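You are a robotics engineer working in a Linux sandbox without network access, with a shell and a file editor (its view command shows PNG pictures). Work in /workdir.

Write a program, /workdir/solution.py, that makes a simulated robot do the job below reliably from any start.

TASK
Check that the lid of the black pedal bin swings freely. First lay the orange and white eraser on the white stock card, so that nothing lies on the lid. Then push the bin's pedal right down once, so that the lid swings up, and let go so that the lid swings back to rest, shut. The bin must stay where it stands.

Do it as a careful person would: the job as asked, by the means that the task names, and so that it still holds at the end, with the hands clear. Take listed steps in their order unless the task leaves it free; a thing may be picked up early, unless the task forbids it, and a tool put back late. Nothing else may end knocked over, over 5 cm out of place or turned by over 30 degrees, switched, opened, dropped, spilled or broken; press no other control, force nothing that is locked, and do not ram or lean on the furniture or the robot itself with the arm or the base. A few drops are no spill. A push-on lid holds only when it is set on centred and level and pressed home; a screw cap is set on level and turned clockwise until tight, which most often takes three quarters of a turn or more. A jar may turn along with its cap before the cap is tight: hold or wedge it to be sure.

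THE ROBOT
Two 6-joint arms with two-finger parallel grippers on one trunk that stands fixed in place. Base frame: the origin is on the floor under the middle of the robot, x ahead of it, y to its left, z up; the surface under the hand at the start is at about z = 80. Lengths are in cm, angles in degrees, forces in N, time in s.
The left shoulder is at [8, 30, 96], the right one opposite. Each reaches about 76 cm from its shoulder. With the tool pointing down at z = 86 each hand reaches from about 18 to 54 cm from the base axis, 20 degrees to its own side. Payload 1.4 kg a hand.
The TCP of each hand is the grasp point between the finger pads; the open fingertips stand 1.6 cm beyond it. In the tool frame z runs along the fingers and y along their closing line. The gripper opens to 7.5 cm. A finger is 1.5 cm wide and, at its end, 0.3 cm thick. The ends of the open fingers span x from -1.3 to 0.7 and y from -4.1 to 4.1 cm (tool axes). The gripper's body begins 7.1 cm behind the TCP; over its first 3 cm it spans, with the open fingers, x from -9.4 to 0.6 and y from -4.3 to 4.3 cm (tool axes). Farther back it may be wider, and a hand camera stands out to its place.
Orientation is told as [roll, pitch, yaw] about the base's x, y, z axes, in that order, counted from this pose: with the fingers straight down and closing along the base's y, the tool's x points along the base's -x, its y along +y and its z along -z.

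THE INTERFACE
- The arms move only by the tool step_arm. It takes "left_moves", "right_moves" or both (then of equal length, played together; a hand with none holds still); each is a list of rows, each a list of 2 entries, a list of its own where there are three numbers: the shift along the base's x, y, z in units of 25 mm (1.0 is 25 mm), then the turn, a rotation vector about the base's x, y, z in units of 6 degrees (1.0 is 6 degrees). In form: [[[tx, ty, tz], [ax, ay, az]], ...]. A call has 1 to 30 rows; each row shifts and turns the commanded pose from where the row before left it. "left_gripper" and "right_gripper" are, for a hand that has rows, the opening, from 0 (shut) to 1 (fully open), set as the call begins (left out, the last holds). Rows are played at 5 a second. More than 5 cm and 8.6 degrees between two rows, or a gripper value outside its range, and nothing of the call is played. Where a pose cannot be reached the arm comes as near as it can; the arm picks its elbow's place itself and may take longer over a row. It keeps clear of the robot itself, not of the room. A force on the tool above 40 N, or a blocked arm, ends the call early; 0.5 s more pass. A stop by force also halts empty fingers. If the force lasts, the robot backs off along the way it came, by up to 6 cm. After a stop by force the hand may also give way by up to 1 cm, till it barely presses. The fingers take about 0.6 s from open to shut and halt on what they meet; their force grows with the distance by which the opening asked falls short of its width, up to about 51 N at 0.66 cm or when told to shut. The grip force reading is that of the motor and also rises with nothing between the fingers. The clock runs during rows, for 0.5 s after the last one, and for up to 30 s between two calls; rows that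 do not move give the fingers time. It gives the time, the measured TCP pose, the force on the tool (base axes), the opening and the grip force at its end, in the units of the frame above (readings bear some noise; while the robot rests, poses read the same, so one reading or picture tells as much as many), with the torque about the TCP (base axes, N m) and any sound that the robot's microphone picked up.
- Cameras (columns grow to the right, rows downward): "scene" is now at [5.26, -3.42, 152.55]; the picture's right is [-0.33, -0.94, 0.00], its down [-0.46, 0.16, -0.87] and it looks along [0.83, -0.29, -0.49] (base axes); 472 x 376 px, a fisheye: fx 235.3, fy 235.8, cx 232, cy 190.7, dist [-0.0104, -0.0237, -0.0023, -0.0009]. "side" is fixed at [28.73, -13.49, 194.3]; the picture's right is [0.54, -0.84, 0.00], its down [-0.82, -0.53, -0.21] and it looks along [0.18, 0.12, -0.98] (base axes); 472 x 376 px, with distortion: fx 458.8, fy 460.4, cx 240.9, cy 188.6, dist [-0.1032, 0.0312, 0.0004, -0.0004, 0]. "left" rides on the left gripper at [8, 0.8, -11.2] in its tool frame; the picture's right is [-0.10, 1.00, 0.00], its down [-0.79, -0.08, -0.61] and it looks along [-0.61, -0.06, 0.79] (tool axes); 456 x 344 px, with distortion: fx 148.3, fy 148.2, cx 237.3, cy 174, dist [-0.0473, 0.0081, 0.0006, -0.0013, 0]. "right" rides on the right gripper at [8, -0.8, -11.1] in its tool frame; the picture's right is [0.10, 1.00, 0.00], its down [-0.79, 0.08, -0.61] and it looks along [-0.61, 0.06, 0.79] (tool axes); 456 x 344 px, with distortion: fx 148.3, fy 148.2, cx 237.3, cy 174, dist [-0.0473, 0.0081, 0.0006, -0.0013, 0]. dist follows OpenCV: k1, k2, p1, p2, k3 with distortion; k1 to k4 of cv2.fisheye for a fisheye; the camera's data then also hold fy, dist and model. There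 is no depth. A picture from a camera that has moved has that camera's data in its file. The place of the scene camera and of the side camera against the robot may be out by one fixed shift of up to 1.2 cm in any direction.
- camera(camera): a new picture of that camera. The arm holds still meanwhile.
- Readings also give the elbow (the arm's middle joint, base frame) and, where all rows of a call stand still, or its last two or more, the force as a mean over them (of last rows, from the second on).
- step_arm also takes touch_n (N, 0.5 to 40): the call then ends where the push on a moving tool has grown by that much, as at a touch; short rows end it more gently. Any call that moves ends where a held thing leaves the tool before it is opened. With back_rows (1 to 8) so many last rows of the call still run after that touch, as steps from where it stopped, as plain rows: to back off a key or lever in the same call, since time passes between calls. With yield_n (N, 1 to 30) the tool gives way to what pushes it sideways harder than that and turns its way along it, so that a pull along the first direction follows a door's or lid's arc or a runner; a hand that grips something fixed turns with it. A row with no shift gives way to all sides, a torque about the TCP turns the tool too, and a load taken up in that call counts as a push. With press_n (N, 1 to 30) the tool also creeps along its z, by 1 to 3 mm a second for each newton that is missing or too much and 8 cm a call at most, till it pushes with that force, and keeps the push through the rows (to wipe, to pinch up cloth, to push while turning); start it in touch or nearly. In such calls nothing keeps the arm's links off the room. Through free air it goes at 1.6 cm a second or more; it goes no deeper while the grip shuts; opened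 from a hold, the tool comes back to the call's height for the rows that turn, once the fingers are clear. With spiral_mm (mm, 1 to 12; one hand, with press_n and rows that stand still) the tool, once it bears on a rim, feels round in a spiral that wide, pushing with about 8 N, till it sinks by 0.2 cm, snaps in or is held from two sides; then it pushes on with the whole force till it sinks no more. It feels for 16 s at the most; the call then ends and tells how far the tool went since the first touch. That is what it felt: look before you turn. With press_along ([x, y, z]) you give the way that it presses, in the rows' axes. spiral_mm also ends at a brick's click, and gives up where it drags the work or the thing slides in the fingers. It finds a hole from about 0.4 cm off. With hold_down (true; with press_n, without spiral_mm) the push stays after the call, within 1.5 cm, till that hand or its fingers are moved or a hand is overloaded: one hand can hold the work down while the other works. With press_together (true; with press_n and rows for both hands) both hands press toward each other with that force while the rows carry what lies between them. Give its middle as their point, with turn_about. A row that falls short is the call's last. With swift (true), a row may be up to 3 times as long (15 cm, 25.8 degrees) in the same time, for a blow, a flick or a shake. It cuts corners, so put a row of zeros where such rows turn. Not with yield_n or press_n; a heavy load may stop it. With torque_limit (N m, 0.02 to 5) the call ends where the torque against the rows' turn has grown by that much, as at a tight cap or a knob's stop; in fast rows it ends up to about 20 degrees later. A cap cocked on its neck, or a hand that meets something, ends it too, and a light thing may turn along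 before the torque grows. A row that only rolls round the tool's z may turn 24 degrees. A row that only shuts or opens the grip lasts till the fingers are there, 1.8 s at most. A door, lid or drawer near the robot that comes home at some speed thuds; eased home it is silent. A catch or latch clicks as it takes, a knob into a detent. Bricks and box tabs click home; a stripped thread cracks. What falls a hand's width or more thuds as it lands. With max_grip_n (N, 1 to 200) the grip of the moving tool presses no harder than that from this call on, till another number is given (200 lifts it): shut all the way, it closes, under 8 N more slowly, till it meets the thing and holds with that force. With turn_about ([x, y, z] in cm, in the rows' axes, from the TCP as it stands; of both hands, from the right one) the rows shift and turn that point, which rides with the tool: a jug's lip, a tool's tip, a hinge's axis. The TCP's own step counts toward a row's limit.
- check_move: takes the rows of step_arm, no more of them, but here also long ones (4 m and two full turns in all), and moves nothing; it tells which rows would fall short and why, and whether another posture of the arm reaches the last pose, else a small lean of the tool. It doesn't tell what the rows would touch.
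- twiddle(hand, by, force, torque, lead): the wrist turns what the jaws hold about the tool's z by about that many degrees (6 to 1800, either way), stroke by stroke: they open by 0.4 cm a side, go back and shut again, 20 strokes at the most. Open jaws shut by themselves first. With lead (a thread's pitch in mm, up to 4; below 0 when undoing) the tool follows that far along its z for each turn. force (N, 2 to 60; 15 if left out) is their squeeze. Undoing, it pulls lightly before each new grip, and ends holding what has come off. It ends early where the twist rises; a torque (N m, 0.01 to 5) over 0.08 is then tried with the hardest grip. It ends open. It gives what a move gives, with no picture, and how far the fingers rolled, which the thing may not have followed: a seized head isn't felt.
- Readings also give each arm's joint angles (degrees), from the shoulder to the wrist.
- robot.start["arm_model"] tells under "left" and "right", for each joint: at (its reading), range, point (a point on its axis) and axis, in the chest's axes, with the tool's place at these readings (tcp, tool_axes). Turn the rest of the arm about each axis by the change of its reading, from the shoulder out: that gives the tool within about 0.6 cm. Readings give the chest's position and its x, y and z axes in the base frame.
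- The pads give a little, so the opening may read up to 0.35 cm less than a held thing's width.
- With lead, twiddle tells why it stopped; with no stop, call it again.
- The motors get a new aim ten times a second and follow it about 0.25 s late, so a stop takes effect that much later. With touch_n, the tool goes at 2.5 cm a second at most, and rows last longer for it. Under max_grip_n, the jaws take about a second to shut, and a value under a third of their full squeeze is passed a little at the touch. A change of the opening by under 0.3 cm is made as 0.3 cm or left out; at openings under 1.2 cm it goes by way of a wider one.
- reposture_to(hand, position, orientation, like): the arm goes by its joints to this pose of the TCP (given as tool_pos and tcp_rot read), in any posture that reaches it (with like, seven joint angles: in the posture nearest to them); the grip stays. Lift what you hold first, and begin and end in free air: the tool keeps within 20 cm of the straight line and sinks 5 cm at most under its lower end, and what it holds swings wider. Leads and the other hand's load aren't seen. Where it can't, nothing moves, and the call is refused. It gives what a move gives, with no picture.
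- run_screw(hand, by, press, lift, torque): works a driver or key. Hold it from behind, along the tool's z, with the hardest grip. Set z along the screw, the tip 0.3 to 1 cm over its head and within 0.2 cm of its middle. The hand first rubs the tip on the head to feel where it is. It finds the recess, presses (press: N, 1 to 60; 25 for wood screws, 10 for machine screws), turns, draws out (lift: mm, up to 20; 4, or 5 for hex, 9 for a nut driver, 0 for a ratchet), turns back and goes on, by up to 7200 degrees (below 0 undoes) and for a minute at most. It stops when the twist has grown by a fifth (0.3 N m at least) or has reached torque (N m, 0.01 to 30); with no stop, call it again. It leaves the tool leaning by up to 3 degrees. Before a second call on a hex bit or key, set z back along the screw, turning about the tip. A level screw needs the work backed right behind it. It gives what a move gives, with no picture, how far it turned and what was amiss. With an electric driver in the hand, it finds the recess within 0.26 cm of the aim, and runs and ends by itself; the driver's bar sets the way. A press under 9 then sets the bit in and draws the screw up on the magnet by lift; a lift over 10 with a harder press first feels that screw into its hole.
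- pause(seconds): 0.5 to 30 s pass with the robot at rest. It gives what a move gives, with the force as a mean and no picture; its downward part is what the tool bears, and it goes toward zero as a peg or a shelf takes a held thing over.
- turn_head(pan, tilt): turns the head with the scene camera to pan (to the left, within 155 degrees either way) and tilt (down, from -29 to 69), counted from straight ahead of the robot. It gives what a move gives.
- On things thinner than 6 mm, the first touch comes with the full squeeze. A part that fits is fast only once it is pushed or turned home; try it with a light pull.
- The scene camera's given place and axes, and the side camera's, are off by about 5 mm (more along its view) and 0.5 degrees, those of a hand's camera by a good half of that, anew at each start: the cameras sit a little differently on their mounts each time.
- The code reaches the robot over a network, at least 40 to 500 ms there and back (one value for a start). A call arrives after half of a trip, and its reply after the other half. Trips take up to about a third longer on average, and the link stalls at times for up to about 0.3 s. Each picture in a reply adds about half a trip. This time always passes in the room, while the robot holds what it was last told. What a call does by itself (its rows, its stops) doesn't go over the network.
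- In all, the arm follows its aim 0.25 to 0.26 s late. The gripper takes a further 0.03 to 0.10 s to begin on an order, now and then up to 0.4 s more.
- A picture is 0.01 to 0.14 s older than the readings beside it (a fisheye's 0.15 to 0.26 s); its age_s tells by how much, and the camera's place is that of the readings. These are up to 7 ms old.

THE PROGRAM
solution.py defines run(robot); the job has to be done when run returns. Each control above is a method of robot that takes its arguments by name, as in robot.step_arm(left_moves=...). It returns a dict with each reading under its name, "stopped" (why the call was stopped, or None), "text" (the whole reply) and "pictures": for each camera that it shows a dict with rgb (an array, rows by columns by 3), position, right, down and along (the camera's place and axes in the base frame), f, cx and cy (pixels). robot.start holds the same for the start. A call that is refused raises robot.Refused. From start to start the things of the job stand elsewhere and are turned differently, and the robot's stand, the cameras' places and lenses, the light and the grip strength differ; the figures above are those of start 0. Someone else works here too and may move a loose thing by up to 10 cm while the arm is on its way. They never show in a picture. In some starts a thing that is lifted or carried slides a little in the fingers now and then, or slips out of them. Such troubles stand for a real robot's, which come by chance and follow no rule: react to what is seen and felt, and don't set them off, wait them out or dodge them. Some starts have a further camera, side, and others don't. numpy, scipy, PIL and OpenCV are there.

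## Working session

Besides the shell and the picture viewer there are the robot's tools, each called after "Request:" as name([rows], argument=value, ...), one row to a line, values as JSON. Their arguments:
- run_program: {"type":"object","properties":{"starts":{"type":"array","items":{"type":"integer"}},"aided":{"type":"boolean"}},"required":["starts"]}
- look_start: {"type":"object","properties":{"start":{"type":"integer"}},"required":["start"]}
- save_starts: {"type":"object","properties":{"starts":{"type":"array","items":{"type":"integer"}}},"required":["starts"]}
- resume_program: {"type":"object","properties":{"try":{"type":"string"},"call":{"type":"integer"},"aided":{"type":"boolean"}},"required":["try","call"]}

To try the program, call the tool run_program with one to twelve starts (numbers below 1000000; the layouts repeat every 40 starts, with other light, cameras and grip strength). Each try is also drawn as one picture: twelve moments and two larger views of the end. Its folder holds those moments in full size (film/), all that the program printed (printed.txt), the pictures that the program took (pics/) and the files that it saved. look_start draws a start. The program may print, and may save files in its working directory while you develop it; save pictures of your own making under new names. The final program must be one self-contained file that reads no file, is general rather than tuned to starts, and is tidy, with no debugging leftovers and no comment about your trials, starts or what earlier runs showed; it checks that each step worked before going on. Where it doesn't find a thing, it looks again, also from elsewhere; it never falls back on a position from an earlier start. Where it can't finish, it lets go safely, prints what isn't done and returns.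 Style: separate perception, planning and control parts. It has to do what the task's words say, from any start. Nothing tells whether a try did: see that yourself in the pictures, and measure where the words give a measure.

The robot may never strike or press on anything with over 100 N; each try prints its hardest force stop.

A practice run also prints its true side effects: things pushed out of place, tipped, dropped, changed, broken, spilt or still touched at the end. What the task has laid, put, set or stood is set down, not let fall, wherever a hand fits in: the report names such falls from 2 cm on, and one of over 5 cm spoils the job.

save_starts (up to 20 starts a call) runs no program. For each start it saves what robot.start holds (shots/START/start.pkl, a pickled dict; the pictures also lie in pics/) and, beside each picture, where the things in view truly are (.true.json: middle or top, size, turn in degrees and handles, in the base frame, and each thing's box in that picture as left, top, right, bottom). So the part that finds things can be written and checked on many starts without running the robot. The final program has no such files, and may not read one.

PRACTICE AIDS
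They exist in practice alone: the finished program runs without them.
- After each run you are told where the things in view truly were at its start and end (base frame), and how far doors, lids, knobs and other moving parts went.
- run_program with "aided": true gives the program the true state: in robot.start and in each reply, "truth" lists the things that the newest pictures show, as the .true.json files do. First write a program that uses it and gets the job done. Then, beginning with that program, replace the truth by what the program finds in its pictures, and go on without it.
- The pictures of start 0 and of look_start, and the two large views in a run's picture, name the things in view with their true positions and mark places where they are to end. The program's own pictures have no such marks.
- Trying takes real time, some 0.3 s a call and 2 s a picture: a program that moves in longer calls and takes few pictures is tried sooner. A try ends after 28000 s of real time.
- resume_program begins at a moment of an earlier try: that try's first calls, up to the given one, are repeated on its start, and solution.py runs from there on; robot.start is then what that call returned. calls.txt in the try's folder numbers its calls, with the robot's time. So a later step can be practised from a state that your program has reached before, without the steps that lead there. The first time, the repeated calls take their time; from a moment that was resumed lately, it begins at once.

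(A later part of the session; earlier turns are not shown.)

```bash
cd /workdir; cat src/a_geometry.py src/b_1fit.py
```

```text
"""Lay the eraser on the stock card, then work the pedal bin's lid once by its pedal.

Parts: models of the things, perception, planning, control, and the job itself.
Lengths are in cm, angles in degrees and forces in N, all in the robot's base frame.
"""
import heapq
from copy import copy
from dataclasses import dataclass, replace
from itertools import islice, product

import cv2
import numpy as np
from scipy import ndimage
from scipy.spatial import ConvexHull
from scipy.spatial.transform import Rotation

# ======================================================================================
# Models of the things
# ======================================================================================

UP = np.array([0.0, 0.0, 1.0])
TABLE_Z = 80.0
CARD_SIZE = np.array([12.7, 7.6])
ERASER_SIZE = np.array([6.2, 2.2, 1.2])
SLEEVE_LENGTH = 3.95

# The end of a finger in the tool's frame, with y counted from its pad.
FINGER = np.array([(-0.45, 0.03, 1.6), (0.5, 0.03, 1.6), (0.5, 0.31, 1.6),
                   (-2.6, 0.03, -1.0), (0.5, 0.03, -1.0), (0.5, 0.83, -1.0)])

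# The bin's own frame: origin under its middle, x out through the pedal.
# Beyond its crown the smooth lid is too steep for the eraser to stay on it.
BIN_RADIUS = 11.0
LID_PROFILE = np.array([(0.0, 38.95), (5.0, 38.6), (8.5, 37.55), (9.6, 36.9), (10.4, 36.1), (11.0, 35.1)])
CROWN_RADIUS = 4.5
RIM_BOTTOM = 32.9
BODY_PROFILE = [(10.4, 1.0), (10.8, 33.0)]
FOOT_PROFILE = [(10.9, 0.0), (10.9, 1.3)]
HINGE = np.array([-11.0, 0.0, 34.9])
LID_TAB = np.array([(10.5, -3.3, 34.75), (13.15, 3.3, 35.35)])
PEDAL = np.array([(11.3, -4.3, 3.4), (15.9, 4.3, 4.4)])
PEDAL_TRAVEL = 2.3
PRESS_RADIUS = 14.4


def unit(v):
    return v / np.linalg.norm(v, axis=-1, keepdims=True)


def wrap(angle, period=360.0):
    return (angle + period / 2) % period - period / 2


def turn_by(rotvec):
    return Rotation.from_rotvec(rotvec, degrees=True).as_matrix()


def turn_between(start, end):
    return Rotation.from_matrix(end @ start.T).as_rotvec(degrees=True)


def level(heading):
    return np.array([np.cos(np.radians(heading)), np.sin(np.radians(heading)), 0.0])


def heading_of(v):
    return float(np.degrees(np.arctan2(v[1], v[0])))


def joined(groups):
    """Joins groups of arrays, such as the centres and radii of balls, part by part."""
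    return tuple(np.concatenate(parts) for parts in zip(*groups))


def box_corners(low, high):
    return np.array(list(product(*zip(low, high))), float)


@dataclass(frozen=True)
class Pose:
    """A frame: its origin p and its axes as the columns of R."""
    p: np.ndarray
    R: np.ndarray

    def to_base(self, points):
        return np.asarray(points, float) @ self.R.T + self.p

    def to_local(self, points):
        return (np.asarray(points, float) - self.p) @ self.R

    def shifted(self, shift):
        return Pose(self.p + shift, self.R)

    def carried(self, old, new):
        """This frame, riding along with another that goes from old to new."""
        return Pose(new.to_base(old.to_local(self.p)), new.R @ old.R.T @ self.R)

    def toward(self, other, part):
        return Pose(self.p + part * (other.p - self.p),
                    turn_by(part * turn_between(self.R, other.R)) @ self.R)

    @property
    def yaw(self):
        return heading_of(self.R[:, 0])


def upright(point, yaw):
    return Pose(np.array(point, float), turn_by(yaw * UP))


def tilt_to(normal):
    return Rotation.align_vectors([normal], [UP])[0].as_matrix()


def lid_height(bin_, point):
    radius = np.hypot(*(point - bin_.p)[:2])
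    return bin_.p[2] + float(np.interp(radius, *LID_PROFILE.T))


def pedal_spot(bin_):
    return bin_.to_base([PRESS_RADIUS, 0, PEDAL[1, 2]])


def eraser_on_table(point, yaw):
    return upright([point[0], point[1], TABLE_Z + ERASER_SIZE[2] / 2], yaw)


def eraser_on_lid(bin_, point, yaw):
    slope = [lid_height(bin_, point - step) - lid_height(bin_, point + step) for step in np.eye(3)[:2]]
    normal = unit(np.array([*slope, 2.0]))
    centre = np.array([point[0], point[1], lid_height(bin_, point) + ERASER_SIZE[2] / 2])
    return Pose(centre, tilt_to(normal) @ turn_by(yaw * UP))


def is_on_lid(eraser):
    return eraser.p[2] > TABLE_Z + LID_PROFILE[-1, 1] / 2


def is_over_card(point, card):
    return bool((np.abs(card.to_local(point)) < [*CARD_SIZE / 2, 3.0]).all())


def margin_on_card(eraser, card):
    """How far inside the card's edges the eraser's outermost corner lies."""
    corners = card.to_local(eraser.to_base(box_corners(-ERASER_SIZE / 2, ERASER_SIZE / 2)))
    return float((CARD_SIZE / 2 - np.abs(corners[:, :2])).min())


@dataclass(frozen=True)
class Scene:
    """Where the things are. The eraser's x axis points to its orange end."""
    bin: Pose
    card: Pose
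    eraser: Pose

    def with_bin(self, bin_):
        """The same scene with the bin, and an eraser on its lid, put elsewhere."""
        return Scene(bin_, self.card, self.eraser.carried(self.bin, bin_) if is_on_lid(self.eraser) else self.eraser)


@dataclass(frozen=True)
class Hold:
    """How the eraser sits in a hand.

    It is level when the fingers have that lean, with its middle so far ahead of the pads, and its yaw is so much
    more than their heading.
    """
    side: str
    lean: float
    ahead: float
    yaw: float

    @property
    def endwise(self):
        return abs(wrap(self.yaw, 180)) > 45


class Setback(Exception):
    """A step didn't work out."""


# ======================================================================================
# Perception
# ======================================================================================

WIDEST_RAY = 1.15
EDGE_WEIGHT = 0.5
SEARCH_REACH = 50
SEARCH_DRAWS = 4000


class View:
    """One picture with its camera.

    Its layers tell how dark, white and orange each pixel is, and how large a clear step is there.
    """

    def __init__(self, picture, arm_balls):
        left, _, right = np.linalg.svd(np.array([picture[axis] for axis in ("right", "down", "along")]).T)
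        self.pose = Pose(np.array(picture["position"], float), left @ right)
        self.focal = np.array([picture["f"], picture.get("fy", picture["f"])])
        self.centre = np.array([picture["cx"], picture["cy"]])
        self.fisheye = picture.get("model") == "fisheye"
        self.dist = np.zeros(5)
        self.dist[:len(picture.get("dist", []))] = picture.get("dist", [])
        rgb = cv2.GaussianBlur(np.asarray(picture["rgb"], np.float32), (0, 0), 0.6)
        red, green, blue = rgb.transpose(2, 0, 1)
        grey, white = rgb.mean(axis=2), rgb.min(axis=2)
        self.orange = np.clip(np.minimum((red - green) / 0.42, (green - blue) / 0.35), 0, None)
        self.purity = self.orange / (red + 15)
        self.is_orange = (self.orange > 25) & (self.purity > 0.5)
        self.layers = {"dark": (-grey, (cv2.GaussianBlur(grey, (0, 0), 5) + 12) / 3),
                       "white": (white, (cv2.GaussianBlur(white, (0, 0), 5) + 40) / 6),
                       "orange": (self.orange, np.full_like(grey, 70))}
        self.open = self.uncovered(*arm_balls)

    def placed(self, pose):
        view = copy(self)
        view.pose = pose
        return view

    def shifted(self, shift):
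        return self.placed(self.pose.shifted(shift))

    def with_arms(self):
        """The same view, not leaving out the parts where the arms show."""
        view = copy(self)
        view.open = np.ones_like(self.open)
        return view

    def scale_at(self, point):
        """Pixels to the cm."""
        return self.focal[0] / np.linalg.norm(point - self.pose.p)

    def uncovered(self, centres, radii, step=4):
        """1 where no part of an arm shows, else 0."""
        rows, columns = self.orange.shape
        grid = np.stack(np.meshgrid(np.arange(0, columns, step), np.arange(0, rows, step)), axis=-1)
        offsets = centres - self.pose.p
        distances = np.linalg.norm(offsets, axis=1)
        apart = distances > radii + 1.5
        edge = np.sqrt(distances[apart] ** 2 - radii[apart] ** 2)
        covered = (self.rays(grid + (step - 1) / 2) @ offsets[apart].T > edge).any(axis=-1)
        return np.kron(~covered, np.ones((step, step), np.float32))[:rows, :columns]

    def bend(self, angle):
        """How far from the picture's middle, in focal lengths, a ray at this angle to the axis shows."""
        k = self.dist
        if self.fisheye:
            return angle * np.polyval([*k[3::-1], 1], angle ** 2)
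        return np.tan(angle) * np.polyval([k[4], k[1], k[0], 1], np.tan(angle) ** 2)

    def project(self, points):
        local = self.pose.to_local(points)
        aside = np.hypot(local[..., 0], local[..., 1]) + 1e-9
        angle = np.minimum(np.arctan2(aside, local[..., 2]), WIDEST_RAY)
        return self.centre + self.focal * local[..., :2] * (self.bend(angle) / aside)[..., None]

    def rays(self, pixels):
        flat = (np.asarray(pixels, float) - self.centre) / self.focal
        aside = np.linalg.norm(flat, axis=-1, keepdims=True) + 1e-9
        angles = np.linspace(0, WIDEST_RAY, 400)
        angle = np.interp(aside, self.bend(angles), angles)
        return np.concatenate([flat / aside * np.sin(angle), np.cos(angle)], axis=-1) @ self.pose.R.T

    def at_height(self, pixels, z):
        rays = self.rays(pixels)
        return self.pose.p + rays * (z - self.pose.p[2]) / np.minimum(rays[..., 2:], -0.02)

    @staticmethod
    def sample(layer, pixels):
        return ndimage.map_coordinates(layer, [pixels[..., 1], pixels[..., 0]], order=1, mode="nearest")

    def shows(self, pixels):
        inside = ((pixels > 2) & (pixels < np.array(self.orange.shape[::-1]) - 3)).all(axis=-1)
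        within_lens = np.linalg.norm((pixels - self.centre) / self.focal, axis=-1) < self.bend(WIDEST_RAY) - 0.03
        return inside & within_lens & (self.sample(self.open, pixels) > 0.5)


class Solid:
    """A convex shape that stands out in one layer of a picture, but for any faces left out."""

    def __init__(self, corners, layer, samples, left_out=None):
        hull = ConvexHull(corners)
        self.layer, self.samples, self.planes = layer, samples, hull.equations
        self.triangles, self.neighbours = hull.points[hull.simplices], hull.neighbors.copy()
        sides = np.diff(self.triangles, axis=1)
        clockwise = (np.cross(sides[:, 0], sides[:, 1]) * self.planes[:, :3]).sum(1) < 0
        self.triangles[clockwise] = self.triangles[clockwise, ::-1]
        self.neighbours[clockwise] = self.neighbours[clockwise, ::-1]
        self.counted = ~left_out(self.planes[:, :3]) if left_out else np.ones(len(self.planes), bool)

    def outline(self, eye):
        """Points spread evenly round the shape as seen from the eye, and the outline's way at each."""
        facing = (self.planes[:, :3] @ eye + self.planes[:, 3] > 0) & self.counted
        face, corner = np.nonzero(facing[:, None] & ~facing[self.neighbours])
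        if not len(face):
            return np.zeros((0, 3)), np.zeros((0, 3))
        starts, ends = self.triangles[face, (corner + 1) % 3], self.triangles[face, (corner + 2) % 3]
        lengths = np.linalg.norm(unit(ends - eye) - unit(starts - eye), axis=1) + 1e-9
        passed = np.cumsum(lengths)
        marks = (np.arange(self.samples) + 0.5) / self.samples * passed[-1]
        edge = np.searchsorted(passed, marks)
        way = (ends - starts)[edge]
        return ends[edge] - way * ((passed[edge] - marks) / lengths[edge])[:, None], unit(way)

    def hides(self, eye, points, reach=1.0):
        """Which of the lines from the eye to the points, drawn out by reach, meet the shape."""
        height = self.planes[:, :3] @ eye + self.planes[:, 3]
        approach = (eye - points) @ self.planes[:, :3].T
        crossing = height / np.where(approach == 0, 1e-9, approach)
        enters = np.where(approach >= 0, crossing, 0).max(axis=1, initial=0)
        return enters < np.where(approach < 0, crossing, reach).min(axis=1, initial=reach)


@dataclass(frozen=True)
class Outline:
    """Points on a thing's outline in its own frame, the way along it, and the layer that shows each."""
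    points: np.ndarray
    ways: np.ndarray
    layers: np.ndarray

    @staticmethod
    def of(solids, pose, view, behind=None):
        """Solids of one layer merge where they overlap; behind is a bin that may hide the thing."""
        eye, parts = pose.to_local(view.pose.p), []
        for solid in solids:
            points, ways = solid.outline(eye)
            keep = np.ones(len(points), bool)
            for other in solids:
                if other is not solid and other.layer == solid.layer:
                    keep &= ~other.hides(eye, points, reach=1e3)
            for other in BIN if behind else ():
                keep &= ~other.hides(behind.to_local(view.pose.p), behind.to_local(pose.to_base(points) + 0.25 * UP))
            parts.append((points[keep], ways[keep], np.full(keep.sum(), solid.layer)))
        return Outline(*joined(parts))

    def in_picture(self, view, pose, shifts=np.zeros(3)):
        """The points' pixels and outward normals, with the thing at the pose, shifted in many ways at once."""
        points = pose.to_base(self.points) + shifts[..., None, :]
        pixels = view.project(points)
        along = unit(view.project(points + 0.05 * self.ways @ pose.R.T) - pixels + 1e-12)
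        return pixels, along[..., ::-1] * [-1, 1]

    def steps(self, view, pixels, normals, width):
        """How much more each point's layer shows just inside than just outside, in clear steps."""
        steps = np.zeros(pixels.shape[:-1])
        for name in set(self.layers):
            mine = self.layers == name
            values, clear_step = view.layers[name]
            here, out = pixels[..., mine, :], width * normals[..., mine, :]
            step = view.sample(values, here - out) - view.sample(values, here + out)
            steps[..., mine] = step / view.sample(clear_step, here)
        return steps

    def edges(self, view, pixels, normals, offsets):
        """How strong an edge along the outline lies at each offset from each point.

        The glossy bin may be lighter than what is behind it, and its gleams have soft borders:
        for it, sharpness counts more than the step's sign.
        """
        probes = pixels + offsets[..., None] * normals
        strength = self.steps(view, probes, normals, 1.0)
        if (self.layers == "dark").all():
            along = 2 * normals[..., ::-1] * [1, -1]
            fine = (strength + sum(self.steps(view, probes + s * along, normals, 1.0) for s in (-1, 1))) / 3
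            sharp = np.abs(fine) - 0.3 * np.abs(self.steps(view, probes, normals, 4.0)) - 0.02
            strength = sharp * np.where(fine > 0, 4.0, 2.0)
        return np.clip(strength, 0, None) * view.shows(probes)

    def nearest_edges(self, view, pixels, normals, reach):
        """How far out along each normal the picture's edge lies, and how far that is to be trusted."""
        shares = np.linspace(-1, 1, 61)[:, None]
        offsets, each = shares * reach, np.arange(len(pixels))
        strength = self.edges(view, pixels, normals, offsets)
        best = (np.sqrt(np.minimum(strength, 1.5)) * (1 - 0.4 * shares ** 2)).argmax(axis=0)
        crest = np.clip(strength - 0.6 * strength[best, each], 0, None) * (np.abs(offsets - offsets[best, each]) < 2)
        trust = np.clip(strength[best, each] / 0.4 - 0.25, 0, 1) * view.shows(pixels)
        return (crest * offsets).sum(0) / (crest.sum(0) + 1e-9), trust

    def likelihood(self, view, pixels, normals, reach):
        """For each whole offset up to reach, how like the thing's border it is: an edge, plain on its inside."""
        strength = self.edges(view, pixels, normals, np.arange(-reach - 12, reach + 1.0)[:, None])
        edge = strength / (strength + 0.3)
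        inside = sum(edge[first:first + 2 * reach + 1] for first in range(8)) / 8
        return (ndimage.maximum_filter1d(edge, 3, axis=0)[12:] + edge[12:]) / 2 - 0.6 * inside

    def contrast(self, view, pose, width, shifts=np.zeros(3)):
        """From 0 to 1: how well the picture bears out the outline. Parts not in view count a little."""
        pixels, normals = self.in_picture(view, pose, shifts)
        steps = np.clip(self.steps(view, pixels, normals, width), -0.5, 1)
        shown = view.shows(pixels)
        return (steps * shown).sum(-1) / (shown.sum(-1) + 0.15 * (~shown).sum(-1) + 1e-9)


class Fit:
    """Moves a thing till its outline lies on edges of the picture.

    slack holds how far it may be off along and about the anchor's axes; a change counts in these units.
    """

    def __init__(self, view, solids, pose, slack, anchor=None, behind=None):
        self.view, self.solids, self.pose, self.behind = view, solids, pose, behind
        self.slack, self.anchor = np.array(slack, float), anchor or upright(pose.p, 0)

    def moved(self, change):
        shift, turn = (change * self.slack).reshape(2, 3)
        return self.pose.carried(self.anchor, Pose(self.anchor.to_base(shift), self.anchor.R @ turn_by(turn)))

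    def linearised(self, change):
        """The outline, its pixels and normals, and how far each part of a change takes them along these."""
        outline = Outline.of(self.solids, self.moved(change), self.view, self.behind)
        pixels, normals = outline.in_picture(self.view, self.moved(change))
        nudged = np.array([outline.in_picture(self.view, self.moved(change + 0.01 * axis))[0] for axis in np.eye(6)])
        return outline, pixels, normals, ((nudged - pixels) * normals).sum(2).T / 0.01

    def settled(self, change, shares):
        """Follows the nearest edges, which are sought ever closer by."""
        for share in shares:
            outline, pixels, normals, slopes = self.linearised(change)
            reach = np.clip(share * np.linalg.norm(slopes, axis=1), 2.0, 36.0)
            misses, trust = outline.nearest_edges(self.view, pixels, normals, reach)
            step = np.zeros(6)
            for tolerance in (1.0, 0.6, 0.4, 0.4):
                weights = EDGE_WEIGHT * trust / (1 + ((misses - slopes @ step) / (tolerance * reach)) ** 2) ** 2
                weighted = slopes.T * weights / (1 + (0.2 * reach) ** 2)
                step = np.linalg.solve(weighted @ slopes + np.eye(6), weighted @ misses - change)
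            change = change + step
        return change

    def near(self):
        return self.moved(self.settled(np.zeros(6), (1.0, 0.7, 0.45, 0.3, 0.15, 0.08)))

    def merits(self, likelihoods, shown, changes):
        return likelihoods @ shown / (shown.sum() + 0.3 * (~shown).sum() + 1e-9) - 0.006 * (changes ** 2).sum(-1)

    def merit(self, change):
        outline, pixels, normals, _ = self.linearised(change)
        return self.merits(outline.likelihood(self.view, pixels, normals, 0)[0], self.view.shows(pixels), change)

    def guesses(self, count):
        """Changes that each lay four points on edges drawn by lot; the best of them that differ."""
        outline, pixels, normals, slopes = self.linearised(np.zeros(6))
        table, shown = outline.likelihood(self.view, pixels, normals, SEARCH_REACH), self.view.shows(pixels)
        offsets = np.arange(-SEARCH_REACH, SEARCH_REACH + 1.0)
        odds = np.clip(table, 0, None) ** 2 * (table >= ndimage.maximum_filter1d(table, 5, axis=0)) * shown
        odds *= np.exp(-0.5 * (offsets[:, None] / (1.5 * np.linalg.norm(slopes, axis=1) + 1)) ** 2)
        if not odds.any():
            return []
        lots = np.random.default_rng(0).choice(odds.size, (SEARCH_DRAWS, 4), p=odds.ravel() / odds.sum())
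        rows, points = np.unravel_index(lots, odds.shape)
        drawn = slopes[points].transpose(0, 2, 1)
        changes = (drawn @ np.linalg.solve(slopes[points] @ drawn + 2 * np.eye(4), offsets[rows, None]))[..., 0]
        moves = changes @ slopes.T
        rows = np.clip(np.rint(moves).astype(int) + SEARCH_REACH, 0, 2 * SEARCH_REACH)
        scores = self.merits(ndimage.gaussian_filter1d(table, 1, axis=0)[rows, np.arange(len(pixels))], shown, changes)
        return changes[peaks(scores + 1, moves[:, shown] / np.sqrt(shown.sum()), count, 3.0)]

    def anywhere(self):
        """The best of many fits within the slack, and its merit."""
        changes = [self.settled(guess, (0.4, 0.25, 0.15, 0.08, 0.08)) for guess in [np.zeros(6), *self.guesses(8)]]
        change = max(changes, key=self.merit)
        return self.moved(change), self.merit(change)


def support(view, solids, pose, behind=None):
    return float(Outline.of(solids, pose, view, behind).contrast(view, pose, 1.6))


def grid(*axes):
    return np.array(list(product(*axes)), float)


def peaks(scores, places, count, apart):
    """The indices of the best scores whose places lie apart."""
    scores, found = scores.copy(), []
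    while len(found) < count and scores.max() > 0:
        found.append(int(scores.argmax()))
        scores[np.linalg.norm(places - places[found[-1]], axis=1) < apart] = 0
    return found
```

```bash
cd /workdir; cat src/b_2things.py
```

```text
def turned(profile):
    return np.array([radius * level(angle) + z * UP for radius, z in profile for angle in range(0, 360, 9)])


def eraser_part(start, end):
    half = ERASER_SIZE / 2
    return box_corners([start, -half[1], -half[2]], [end, half[1], half[2]])


TAB = Solid(box_corners(*LID_TAB), "dark", 12)
LID = [Solid(turned(LID_PROFILE), "dark", 80), TAB]
PEDAL_PLATE = Solid(box_corners(*PEDAL), "dark", 30)
BIN = [Solid(turned([*LID_PROFILE, (BIN_RADIUS, RIM_BOTTOM)]), "dark", 140), TAB, PEDAL_PLATE,
       Solid(turned(BODY_PROFILE), "dark", 160), Solid(turned(FOOT_PROFILE), "dark", 60)]
CARD = [Solid(box_corners([*-CARD_SIZE / 2, -0.05], [*CARD_SIZE / 2, 0.05]), "white", 48)]
SLEEVE_START = ERASER_SIZE[0] / 2 - SLEEVE_LENGTH
SLEEVE_MIDDLE = np.array([SLEEVE_START + SLEEVE_LENGTH / 2, 0.0, 0.0])
ERASER = [Solid(eraser_part(SLEEVE_START, ERASER_SIZE[0] / 2), "orange", 32, lambda n: np.abs(n[:, 0]) > 0.5),
          Solid(eraser_part(-ERASER_SIZE[0] / 2, SLEEVE_START), "white", 20, lambda n: n[:, 0] > 0.5)]
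WORK_AREA = np.array([(24.0, -48.0), (78.0, 48.0)])


def in_work_area(points):
    return ((points[..., :2] > WORK_AREA[0]) & (points[..., :2] < WORK_AREA[1])).all(axis=-1)


def best_of(view, solids, poses, needed):
    score, pose = max(((support(view, solids, pose), pose) for pose in poses), key=lambda s: s[0], default=(0, None))
    return pose if score > needed else None


def mount_error(view, tool, gap):
    """How far a hand's camera sits from its given place, in its own axes, as the open fingers show it."""
    fingers = [Solid((FINGER + [0, gap / 2, 0]) * [1, side, 1], "dark", 30) for side in (-1, 1)]
    seen, merit = Fit(view.with_arms(), fingers, tool, (0.3, 0.25, 0.3, 0.01, 0.01, 0.01), tool).anywhere()
    return (tool.p - seen.p) @ view.pose.R if merit > 0.4 else np.zeros(3)


def find_bin(view):
    """The bin anywhere on the table, in a picture from above; its height takes up the camera's error."""
    shifts, places, scores = grid(np.arange(-6, 6, 1.5), np.arange(-6, 6, 1.5), [0]), [], []
    for middle in grid(np.arange(44, 70, 12), np.arange(-36, 37, 12), [TABLE_Z]):
        bin_ = upright(middle, 180)
        scores.append(Outline.of(BIN, bin_, view).contrast(view, bin_, 4.0, shifts))
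        places.append(middle + shifts)
    places, fits = np.vstack(places), []
    for index in peaks(np.concatenate(scores), places, 3, 4.0):
        bin_ = Fit(view, BIN, upright(places[index], 180), (2, 2, 1.2, 0.01, 0.01, 0.01)).near()
        turns = [upright(bin_.p, yaw) for yaw in sorted(range(120, 241, 10), key=lambda yaw: abs(yaw - 180))]
        bin_ = max(turns, key=lambda pose: support(view, BIN, pose) - 0.0004 * abs(wrap(pose.yaw - 180)))
        fits.append(Fit(view, BIN, bin_, (1, 1, 1, 0.01, 0.01, 2)).near())
    return best_of(view, BIN, fits, 0.4)


def refine_bin(view, bin_, spot, slack):
    """The bin as a hand's camera sees it, or None; slack holds at the spot, along the line of sight first."""
    bin_, merit = Fit(view, BIN, bin_, slack, upright(spot, heading_of(spot - view.pose.p))).anywhere()
    return bin_ if merit > 0.15 else None


def find_card(view, bin_, around, spread, slack):
    """The card on the table, within spread of a pose; slack is how far off the table's height and slope may be."""
    steps = np.arange(-spread, spread + 0.1, 1.3)
    places = grid(steps, steps, [0]) + [*around.p[:2], TABLE_Z]
    places = places[in_work_area(places) & view.shows(view.project(places))
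                    & ~BIN[3].hides(bin_.to_local(view.pose.p), bin_.to_local(places))]
    if not len(places):
        return None
    turns = [upright([*around.p[:2], TABLE_Z], yaw) for yaw in range(0, 180, 12)]
    width = 1.0 + (0.6 + 0.6 * slack[0]) * view.scale_at(around.p)
    scores = np.array([Outline.of(CARD, card, view).contrast(view, card, width, places - card.p) for card in turns])
    starts = [Pose(places[index], turns[scores[:, index].argmax()].R)
              for index in peaks(scores.max(axis=0), places, 6, 2.5)]
    fits = [Fit(view, CARD, card, (1.5, 1.5, *slack, slack[1], 8)).anywhere()[0] for card in [around, *starts]]
    return best_of(view, CARD, fits, 0.45)


def find_card_anywhere(view, bin_, slack):
    return find_card(view, bin_, upright([*WORK_AREA.mean(axis=0), TABLE_Z], 0), 48, slack)


def orange_spots(view):
    """The middle and the area of each orange patch."""
    labels, _ = ndimage.label(view.is_orange & (view.open > 0))
    for label, area in enumerate(np.bincount(labels.ravel())[1:], 1):
        if area >= 6:
            yield np.array(ndimage.center_of_mass(view.orange, labels, label))[::-1], area


def orange_on_lid(view, bin_):
    """A point for each orange pixel on the lid, and the area that such a pixel stands for."""
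    top = bin_.to_base(LID_PROFILE[0, 1] * UP)
    points = view.at_height(np.argwhere(view.is_orange)[:, ::-1], top[2] + 1.0)
    return points[np.linalg.norm(points - top, axis=1) < CROWN_RADIUS + 4], view.scale_at(top) ** -2


def find_eraser(view, scene, slack):
    """The eraser on the lid or on the table, or None.

    On the card only its sleeve shows; there the scene's eraser, if it is near, tells which end is which.
    """
    def on_lid(point, yaw):
        return eraser_on_lid(scene.bin, point, yaw)

    def solids(eraser):
        return ERASER[:1] if scene.card and is_over_card(eraser.p, scene.card) else ERASER

    def merit(eraser):
        near = scene.eraser and np.linalg.norm(eraser.p - scene.eraser.p) < 7
        like = 0.3 - 0.005 * min(abs(wrap(eraser.yaw - scene.eraser.yaw)), 80) if near else 0
        return support(view, solids(eraser), eraser, scene.bin) + like

    fits = []
    for pixel, area in orange_spots(view):
        point, seat = view.at_height(pixel, lid_height(scene.bin, scene.bin.p) + 0.5), on_lid
        for _ in range(3):
            point = view.at_height(pixel, lid_height(scene.bin, point) + 0.8)
        if np.linalg.norm((point - scene.bin.p)[:2]) > BIN_RADIUS or view.pose.p[2] < point[2] + 5:
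            point, seat = view.at_height(pixel, TABLE_Z + 0.8), eraser_on_table
        if not in_work_area(point) or not 1.5 < area / view.scale_at(point) ** 2 < 40:
            continue
        turns = [seat(point - SLEEVE_MIDDLE[0] * level(yaw), yaw) for yaw in range(0, 360, 15)]
        scores = np.array([merit(eraser) for eraser in turns])
        for eraser in (turns[i] for i in peaks(scores, np.array([eraser.R[:, 0] for eraser in turns]), 3, 0.7)):
            eraser = Fit(view, solids(eraser), eraser, (0.8, 0.8, *slack, slack[1], 10), behind=scene.bin).near()
            fits.append(on_lid(eraser.p, eraser.yaw) if seat is on_lid else eraser)
    fits = [eraser for eraser in fits if sleeve_showing(view, eraser, scene.bin)[0] > 0.45]
    eraser = max(fits, key=merit, default=None)
    return eraser if eraser and merit(eraser) > 0.55 else None


def find_eraser_by_card(view, scene, slack):
    """The eraser on or beside the card, which shows better than it does how high the table is; or None."""
    card = np.linalg.norm(scene.card.p - scene.eraser.p) < 9 and find_card(view, scene.bin, scene.card, 4, slack)
    if not card:
        return None
    flat = upright([*card.p[:2], TABLE_Z], card.yaw)
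    eraser = find_eraser(view.placed(view.pose.carried(card, flat)), replace(scene, card=flat), (0.1, 0.1))
    return eraser and eraser.carried(flat, card)


def find_held_eraser(view, pads, hold):
    """The hold as the hand's camera shows it, else as given. pads is where the hold has the eraser level."""
    def hold_of(eraser):
        nose = eraser.R @ level(hold.yaw)
        ahead, _, up = nose @ pads.R
        return replace(hold, lean=hold.lean + heading_of([ahead, -up]), ahead=(eraser.p - pads.p) @ nose)

    def merit(eraser):
        seen = hold_of(eraser)
        return support(view, ERASER, eraser) - 0.0015 * abs(seen.lean - hold.lean) - 0.02 * abs(seen.ahead - hold.ahead)

    shifts, options = grid(np.arange(-3.6, 3.7, 0.3), [0], (-1.0, -0.65, -0.3, 0.05)), []
    for droop in range(-132, 73, 8):
        axes = pads.R @ turn_by([0, droop, 0])
        eraser = Pose(pads.p, axes @ turn_by(hold.yaw * UP))
        scores = Outline.of(ERASER, eraser, view).contrast(view, eraser, 3.0, shifts @ axes.T)
        eraser = eraser.shifted(axes @ shifts[scores.argmax()])
        options.append(Fit(view, ERASER, eraser, (0.4, 0.3, 0.25, 0.5, 5, 0.5), eraser).near())
    options = [eraser for eraser in options if np.greater(sleeve_showing(view, eraser), (0.45, 80)).all()]
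    eraser = max(options, key=merit, default=None)
    return hold_of(eraser) if eraser and support(view, ERASER, eraser) > 0.55 else hold


def sleeve_showing(view, eraser, bin_=None, blur=0):
    """How orange the picture is where the sleeve should show, and over how many pixels that is."""
    sight = unit(eraser.to_local(view.pose.p) - SLEEVE_MIDDLE)
    along = np.linspace(-1.4, 1.4, 5)
    top = grid(along, (-0.6, 0, 0.6), [np.sign(sight[2]) * 0.6])
    side = grid(along, [np.sign(sight[1]) * 1.1], (-0.2, 0.2))
    points = eraser.to_base(np.vstack([top, side]) + SLEEVE_MIDDLE)
    faces = SLEEVE_LENGTH * ERASER_SIZE[1:] * np.abs(sight[:0:-1]) * view.scale_at(eraser.p) ** 2
    pixels = view.project(points)
    areas = np.repeat(faces / [len(top), len(side)], [len(top), len(side)]) * view.shows(pixels)
    if bin_:
        areas *= ~BIN[0].hides(bin_.to_local(view.pose.p), bin_.to_local(points))
    purity = ndimage.maximum_filter(view.purity, 2 * blur + 1)
    return float(view.sample(purity, pixels) @ areas / (areas.sum() + 1e-9)), float(areas.sum())


def lid_angle(view, bin_):
    """How far the lid stands open."""
    hinge, eye = bin_.to_base(HINGE), bin_.to_local(view.pose.p)

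    def merit(angle):
        lid = bin_.carried(Pose(hinge, np.eye(3)), Pose(hinge, turn_by(-angle * bin_.R[:, 1])))
        outline = Outline.of(LID, lid, view)
        free = ~BIN[3].hides(eye, bin_.to_local(lid.to_base(outline.points)), reach=1e3)
        outline = Outline(outline.points[free], outline.ways[free], outline.layers[free])
        return outline.contrast(view, lid, 2.0) * free.sum() / (free.sum() + 8)

    return max(range(0, 95, 3), key=merit)


def clutter(view, point):
    """From 0 up: how much the picture shows other than bare table round a point."""
    pixels = view.project(grid(np.arange(-5, 5.1), np.arange(-5, 5.1), [0]) + [*point[:2], TABLE_Z])
    shades, clear_steps = (view.sample(layer, pixels) for layer in view.layers["dark"])
    return float(2 * np.abs(shades - np.median(shades)).mean() / clear_steps.mean() + 1 - view.shows(pixels).mean())
```

```bash
cd /workdir; cat src/b_3eyes.py src/c_planning.py
```

```text
def has_moved(before, after):
    """Whether the eraser lies elsewhere against the bin in one scene than in the other."""
    if before is None or before.eraser is None or after.eraser is None:
        return True
    eraser = before.with_bin(after.bin).eraser
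    return np.linalg.norm(eraser.p - after.eraser.p) > 1.2 or abs(wrap(eraser.yaw - after.eraser.yaw)) > 15


class Eyes:
    """Takes pictures and finds the things in them.

    The head finds them on the table. A hand's camera then finds them as that arm reckons places,
    which takes out the centimetres by which the arm's readings are off.
    """
    HEAD_AIMS = ((-5, 45), (15, 52), (-25, 52), (0, 30))
    HEAD_SLACK, HAND_SLACK = (0.05, 0.05), (1.0, 2.5)
    FIRST_LOOK, NEXT_LOOK = (1.5, 1.5, 1.5, 3, 3, 2), (0.5, 0.5, 0.6, 1, 1.5, 1)

    def __init__(self, robot, hands):
        self.robot, self.hands = robot, hands
        self.mount_errors = {side: mount_error(View(robot.start["pictures"][side], hand.balls()), hand.pose, hand.gap)
                             for side, hand in hands.items()}
        self.fixed_cameras = ["side"] if "side" in robot.start["pictures"] else []
        self.head_aim = None
        self.head_place = np.array(robot.start["pictures"]["scene"]["position"], float)
        self.head_error = 0.0
        self.overview = None
        self.surveyed = None
        self.seen_twice = False

    def view(self, camera):
        balls = joined([hand.balls() for hand in self.hands.values()])
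        view = View(self.robot.camera(camera=camera)["pictures"][camera], balls)
        return view.shifted(view.pose.R @ self.mount_errors.get(camera, np.zeros(3)))

    def head_view(self, head_aim=None):
        head_aim = head_aim or self.head_aim
        if head_aim != self.head_aim:
            self.robot.turn_head(pan=head_aim[0], tilt=head_aim[1])
            self.robot.pause(seconds=0.5)
            self.head_aim = head_aim
        return self.view("scene").shifted(self.head_error * UP)

    def overviews(self):
        """Views of the whole table, each with the bin, and with the camera's height set right by the bin."""
        for camera in (self.HEAD_AIMS[0], *self.fixed_cameras, *self.HEAD_AIMS[1:]):
            fixed = camera in self.fixed_cameras
            view = self.view(camera) if fixed else self.head_view(camera)
            bin_ = find_bin(view)
            if bin_:
                error = TABLE_Z - bin_.p[2]
                self.head_error += 0.0 if fixed else error
                yield view.shifted(error * UP), bin_.shifted(error * UP)

    def survey(self, expected=None):
        """The scene from above, from more angles where something is missing. What doesn't show is None in it."""
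        card = eraser = found_bin = None
        for view, bin_ in self.overviews():
            card = find_card_anywhere(view, bin_, self.HEAD_SLACK) or card
            seen = find_eraser(view, Scene(bin_, card, expected), self.HEAD_SLACK)
            if seen or eraser is None:
                self.overview, found_bin, eraser = view, bin_, seen
            if card and eraser:
                break
        if found_bin is None:
            raise Setback("the bin isn't to be seen")
        before, self.surveyed = self.surveyed, Scene(found_bin, card, eraser)
        self.seen_twice = not has_moved(before, self.surveyed)
        return self.surveyed

    def look_around(self, hand, scene):
        """Seeks what is missing from the scene on the table, with a hand's camera."""
        view = self.view(hand.side)
        scene = replace(scene, card=scene.card or find_card_anywhere(view, scene.bin, self.HAND_SLACK))
        return replace(scene, eraser=scene.eraser or find_eraser(view, scene, self.HAND_SLACK))

    def look_at_lid(self, hand, scene):
        """From where the hand's camera has the whole lid in view."""
        bin_ = refine_bin(self.view(hand.side), scene.bin, scene.eraser.p, self.FIRST_LOOK)
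        if bin_ is None:
            raise Setback("the hand's camera doesn't make out the lid")
        return scene.with_bin(bin_)

    def orange_from_above(self):
        views = [self.head_view(), *map(self.view, self.fixed_cameras)]
        return [orange_on_lid(view, self.surveyed.bin) for view in views]

    def check_unmoved(self, orange_before):
        """The arm may hide the eraser's place on the lid, but no orange may show anywhere else on it."""
        for (before, _), (now, pixel_area) in zip(orange_before, self.orange_from_above()):
            apart = np.linalg.norm(now[:, None] - before, axis=2).min(axis=1, initial=np.inf)
            if len(before) and (apart > 0.8).sum() * pixel_area > 0.5:
                raise Setback("the eraser isn't where it was")

    def look_at_eraser(self, hand, scene):
        """From close by. On the lid it shows only from the side, so there the lid tells most of its place."""
        view = self.view(hand.side)
        if is_on_lid(scene.eraser):
            scene = scene.with_bin(refine_bin(view, scene.bin, scene.eraser.p, self.NEXT_LOOK) or scene.bin)
        elif seen := find_eraser_by_card(view, scene, self.HAND_SLACK) or find_eraser(view, scene, self.HAND_SLACK):
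            return replace(scene, eraser=seen)
        purity, area = sleeve_showing(view, scene.eraser, scene.bin, blur=3)
        if area > 80 and purity < 0.35 and not self.seen_twice:
            raise Setback("the eraser isn't where it was")
        if area > 80 and purity > 0.35:
            sight = upright(scene.eraser.p, heading_of(scene.eraser.p - view.pose.p))
            fit = Fit(view, ERASER, scene.eraser, (0.2, 0.5, 0.2, 0.5, 0.5, 2), sight, scene.bin)
            return replace(scene, eraser=fit.near())
        return scene

    def look_at_card(self, hand, scene, hold):
        """The scene with the card as the hand's camera shows it, and how the eraser sits in that hand."""
        view = self.view(hand.side)
        card = (find_card(view, scene.bin, scene.card, 13, self.HAND_SLACK)
                or find_card(self.head_view(), scene.bin, scene.card, 13, self.HEAD_SLACK))
        if not hold.endwise:
            pads = Pose(hand.pose.to_base(PADS), hand.pose.R @ aim(0, hold.lean).T)
            hold = find_held_eraser(view.with_arms(), pads, hold)
        return replace(scene, card=card or scene.card), hold

    def look_at_pedal(self, hand, bin_, slack):
        return refine_bin(self.view(hand.side), bin_, pedal_spot(bin_), slack)

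    def lid_angle(self):
        return lid_angle(self.head_view(self.HEAD_AIMS[0]), self.surveyed.bin)

    def clutter_at(self, point):
        return clutter(self.overview, point)


# ======================================================================================
# Planning
# ======================================================================================

TOOL_DOWN = np.diag([-1.0, 1.0, -1.0])
FULL_GAP = 7.5
FINGERTIP = np.array([0.5, 0.0, 1.6])
SHUT_TIP = np.array([0.1, 0.0, 1.6])
PADS = np.array([0.0, 0.0, 0.6])
BEST_LEAN = 36
HOVER_HEIGHT, READY_HEIGHT = 7.0, 2.2
LOOKOUT_RANGE, PEEK_HEIGHT = 25.0, 30.0
FINGER_ROOM, AIM_ERROR = 1.4, 0.6
SWEEP_COST, SWEEP_END = 2.0, 3.9
REST_REACH, REST_TURN, REST_Z = 27.0, 18.0, 100.0
REACH_RESERVE = 0.8
JOINT_RESERVE = 4.0
TRAVEL_MARGINS = (5.0, 3.0, 1.0)
ARM_SPACING = 3.0
ROBOT_STAND, STAND_SPACING = np.array([(-50.0, -60.0, 0.0), (16.0, 60.0, 80.0)]), 5.5

# The fingers' skew to the eraser's length, and how far their tips reach beyond its middle.
GRASP_STYLES = [*product(range(-45, 46, 9), (0.8, 0.2, -0.4, -1.1, -1.7)), (90, 1.0), (90, 0.4)]


def aim(heading, lean, roll=0.0):
    """Tool axes that lean from straight down toward a heading, then roll about the fingers."""
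    return turn_by(heading * UP) @ turn_by([0, -lean, 0]) @ TOOL_DOWN @ turn_by(roll * UP)


def chain(start, end, count):
    return np.linspace(np.asarray(start, float), np.asarray(end, float), count)


class ArmModel:
    """Closed-form kinematics of one arm, and its shape as a set of balls."""

    def __init__(self, start, side):
        model = start["arm_model"][side]
        joints = [i for i, (low, high) in enumerate(model["range"]) if high > low]
        points = np.array(model["point"])[joints] + start["chest position"]
        axes = np.array(model["axis"])[joints]
        tool = Pose(np.array(model["tcp"]) + start["chest position"], np.array(model["tool_axes"]).T)
        self.side = side
        self.limits = np.array(model["range"])[joints]
        self.base = np.array([*points[0, :2], points[1, 2]])
        self.shoulder_offset = np.linalg.norm(points[1] - self.base)
        self.upper, self.fore = np.linalg.norm(np.diff(points[1:4], axis=0), axis=1)
        bend = np.arccos(unit(points[2] - points[1]) @ unit(points[3] - points[2]))
        self.straight_elbow = model["at"][joints[2]] - np.degrees(bend)
        wrist = points[4] + axes[4] * ((points[5] - points[4]) @ axes[4])
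        self.wrist_in_tool = tool.to_local(wrist)
        self.wrist_link = np.linalg.norm(wrist - points[3])
        self.camera_in_tool = tool.to_local(start["pictures"][side]["position"])
        outward = np.sign(self.base[1]) * REST_TURN
        self.rest = Pose(self.base * [1, 1, 0] + REST_REACH * level(outward) + REST_Z * UP, aim(outward, 20))

    def posture(self, pose, reserve=1.0):
        """The arm's joints at a tool pose, or None where it doesn't reach it with a reserve."""
        wrist = pose.to_base(self.wrist_in_tool)
        out = unit((wrist - self.base) * [1, 1, 0])
        across = np.cross(UP, out)
        fingers = pose.R[:, 2]
        link = unit(fingers - across * (fingers @ across))
        swing_axis = np.cross(link, across)
        shoulder = self.base + self.shoulder_offset * out
        knuckle = wrist - self.wrist_link * link
        span = np.linalg.norm(knuckle - shoulder)
        spare = self.upper + self.fore - span
        if spare < reserve * REACH_RESERVE or span < 12.0:
            return None
        inner = np.arccos(min(1.0, (self.upper ** 2 + span ** 2 - self.fore ** 2) / (2 * self.upper * span)))
        first = np.arctan2((knuckle - shoulder) @ out, (knuckle - shoulder)[2]) - inner
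        elbow = shoulder + self.upper * (np.sin(first) * out + np.cos(first) * UP)
        second = np.arctan2((knuckle - elbow) @ out, (knuckle - elbow)[2])
        bend = wrap(np.degrees(second - first)) + self.straight_elbow
        pitch = wrap(np.degrees(np.arctan2(link @ out, link[2]) - first) - bend)
        swing = 90 + np.degrees(np.arcsin(fingers @ across))
        roll = np.degrees(np.arctan2(swing_axis @ pose.R[:, 1], -swing_axis @ pose.R[:, 0]))
        angles = np.array([heading_of(out), np.degrees(first), bend, pitch, swing, roll])
        room = np.minimum(angles - self.limits[:, 0], self.limits[:, 1] - angles).min()
        if room < reserve * JOINT_RESERVE:
            return None
        tube = np.radians(self.straight_elbow) + second
        tube_start = knuckle - 0.97 * self.fore * (np.sin(tube) * out + np.cos(tube) * UP)
        return Posture(pose, angles, spare, room, shoulder, elbow, tube_start, knuckle, wrist, swing_axis)

    def within_reach(self, pose):
        """The pose, drawn in toward the shoulder as far as the arm needs."""
        inward = unit(self.base - pose.to_base(self.wrist_in_tool))
        nearer = (pose.shifted(pull * inward) for pull in np.arange(0, 3, 0.2))
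        return next((other for other in nearer if self.posture(other, reserve=0.25)), pose)

    def camera_balls(self, pose):
        x, y, z = self.camera_in_tool
        centres = np.vstack([[x + 0.7, y, z - 1.0], chain([0, y, z - 1.1], [x - 1, y, z - 1.1], 5)])
        return pose.to_base(centres), np.array([1.65] + [0.8] * 5)

    @staticmethod
    def gripper_balls(pose, gap):
        """The gripper without the ends of its fingers."""
        half = gap / 2
        fingers = [(x, s * (half + y), z, r) for s in (-1, 1) for x, y, z, r in (
            (-0.4, 0.8, -3.5, 1.0), (-0.7, 1.3, -6.0, 1.3), (-3.0, 0.8, -3.5, 1.0),
            (-4.4, 1.3, -6.0, 1.3), (-8.3, 1.3, -6.5, 1.2))]
        plate = [(x, y, -8.0, 1.3) for x in (-0.6, -4.4, -8.2) for y in (-3.2, 0, 3.2)]
        motors = [(-4.4, 0, z, 3.3) for z in (-11, -14, -17)] + [(-8.0, 0, -10.5, 2.0)]
        balls = np.array(fingers + plate + motors)
        return pose.to_base(balls[:, :3]), balls[:, 3]

    @staticmethod
    def finger_balls(pose, gap):
        """The ends of the fingers."""
        balls = np.array([(x, s * (gap / 2 + y), z, r) for s in (-1, 1) for x, y, z, r in (
            (0.0, 0.3, 1.1, 0.6), (-0.2, 0.5, 0.0, 0.8), (-0.3, 0.7, -1.6, 1.0))])
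        return pose.to_base(balls[:, :3]), balls[:, 3]

    @staticmethod
    def link_balls(posture):
        motor = [posture.wrist + along * posture.swing_axis for along in (4.5, 7.5)]
        centres = np.vstack([motor, [posture.knuckle], chain(posture.tube_start, posture.knuckle, 8),
                             chain(posture.shoulder, posture.elbow, 5)])
        return centres, np.array([3.8] * 2 + [4.3] + [3.7] * 8 + [4.5] * 5)

    def balls(self, posture, gap):
        return joined([self.camera_balls(posture.pose), self.gripper_balls(posture.pose, gap),
                       self.link_balls(posture)])


@dataclass(frozen=True)
class Posture:
    pose: Pose
    angles: np.ndarray
    spare_reach: float
    spare_angle: float
    shoulder: np.ndarray
    elbow: np.ndarray
    tube_start: np.ndarray
    knuckle: np.ndarray
    wrist: np.ndarray
    swing_axis: np.ndarray


def distance_to_box(points, box):
    beyond = np.maximum(box[0] - points, points - box[1])
    return np.linalg.norm(np.maximum(beyond, 0), axis=1) + np.minimum(beyond.max(axis=1), 0)


def distance_to_bin(bin_, points, with_pedal=True):
    local = bin_.to_local(points)
    section = np.column_stack([np.hypot(local[:, 0], local[:, 1]), local[:, 2]])
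    outline = np.vstack([LID_PROFILE, [(BIN_RADIUS, -5.0)]])
    edges = np.diff(outline, axis=0)
    offsets = section[:, None] - outline[:-1]
    part = np.clip((offsets * edges).sum(2) / (edges ** 2).sum(1), 0, 1)
    distance = np.linalg.norm(offsets - part[..., None] * edges, axis=2).min(1)
    inside = (section[:, 0] < BIN_RADIUS) & (section[:, 1] < np.interp(section[:, 0], *LID_PROFILE.T))
    distance = np.minimum(np.where(inside, -distance, distance), distance_to_box(local, LID_TAB))
    return np.minimum(distance, distance_to_box(local, PEDAL)) if with_pedal else distance


def clearance(bin_, balls, with_pedal=True):
    centres, radii = balls
    return float((np.minimum(distance_to_bin(bin_, centres, with_pedal), centres[:, 2] - TABLE_Z) - radii).min())
```

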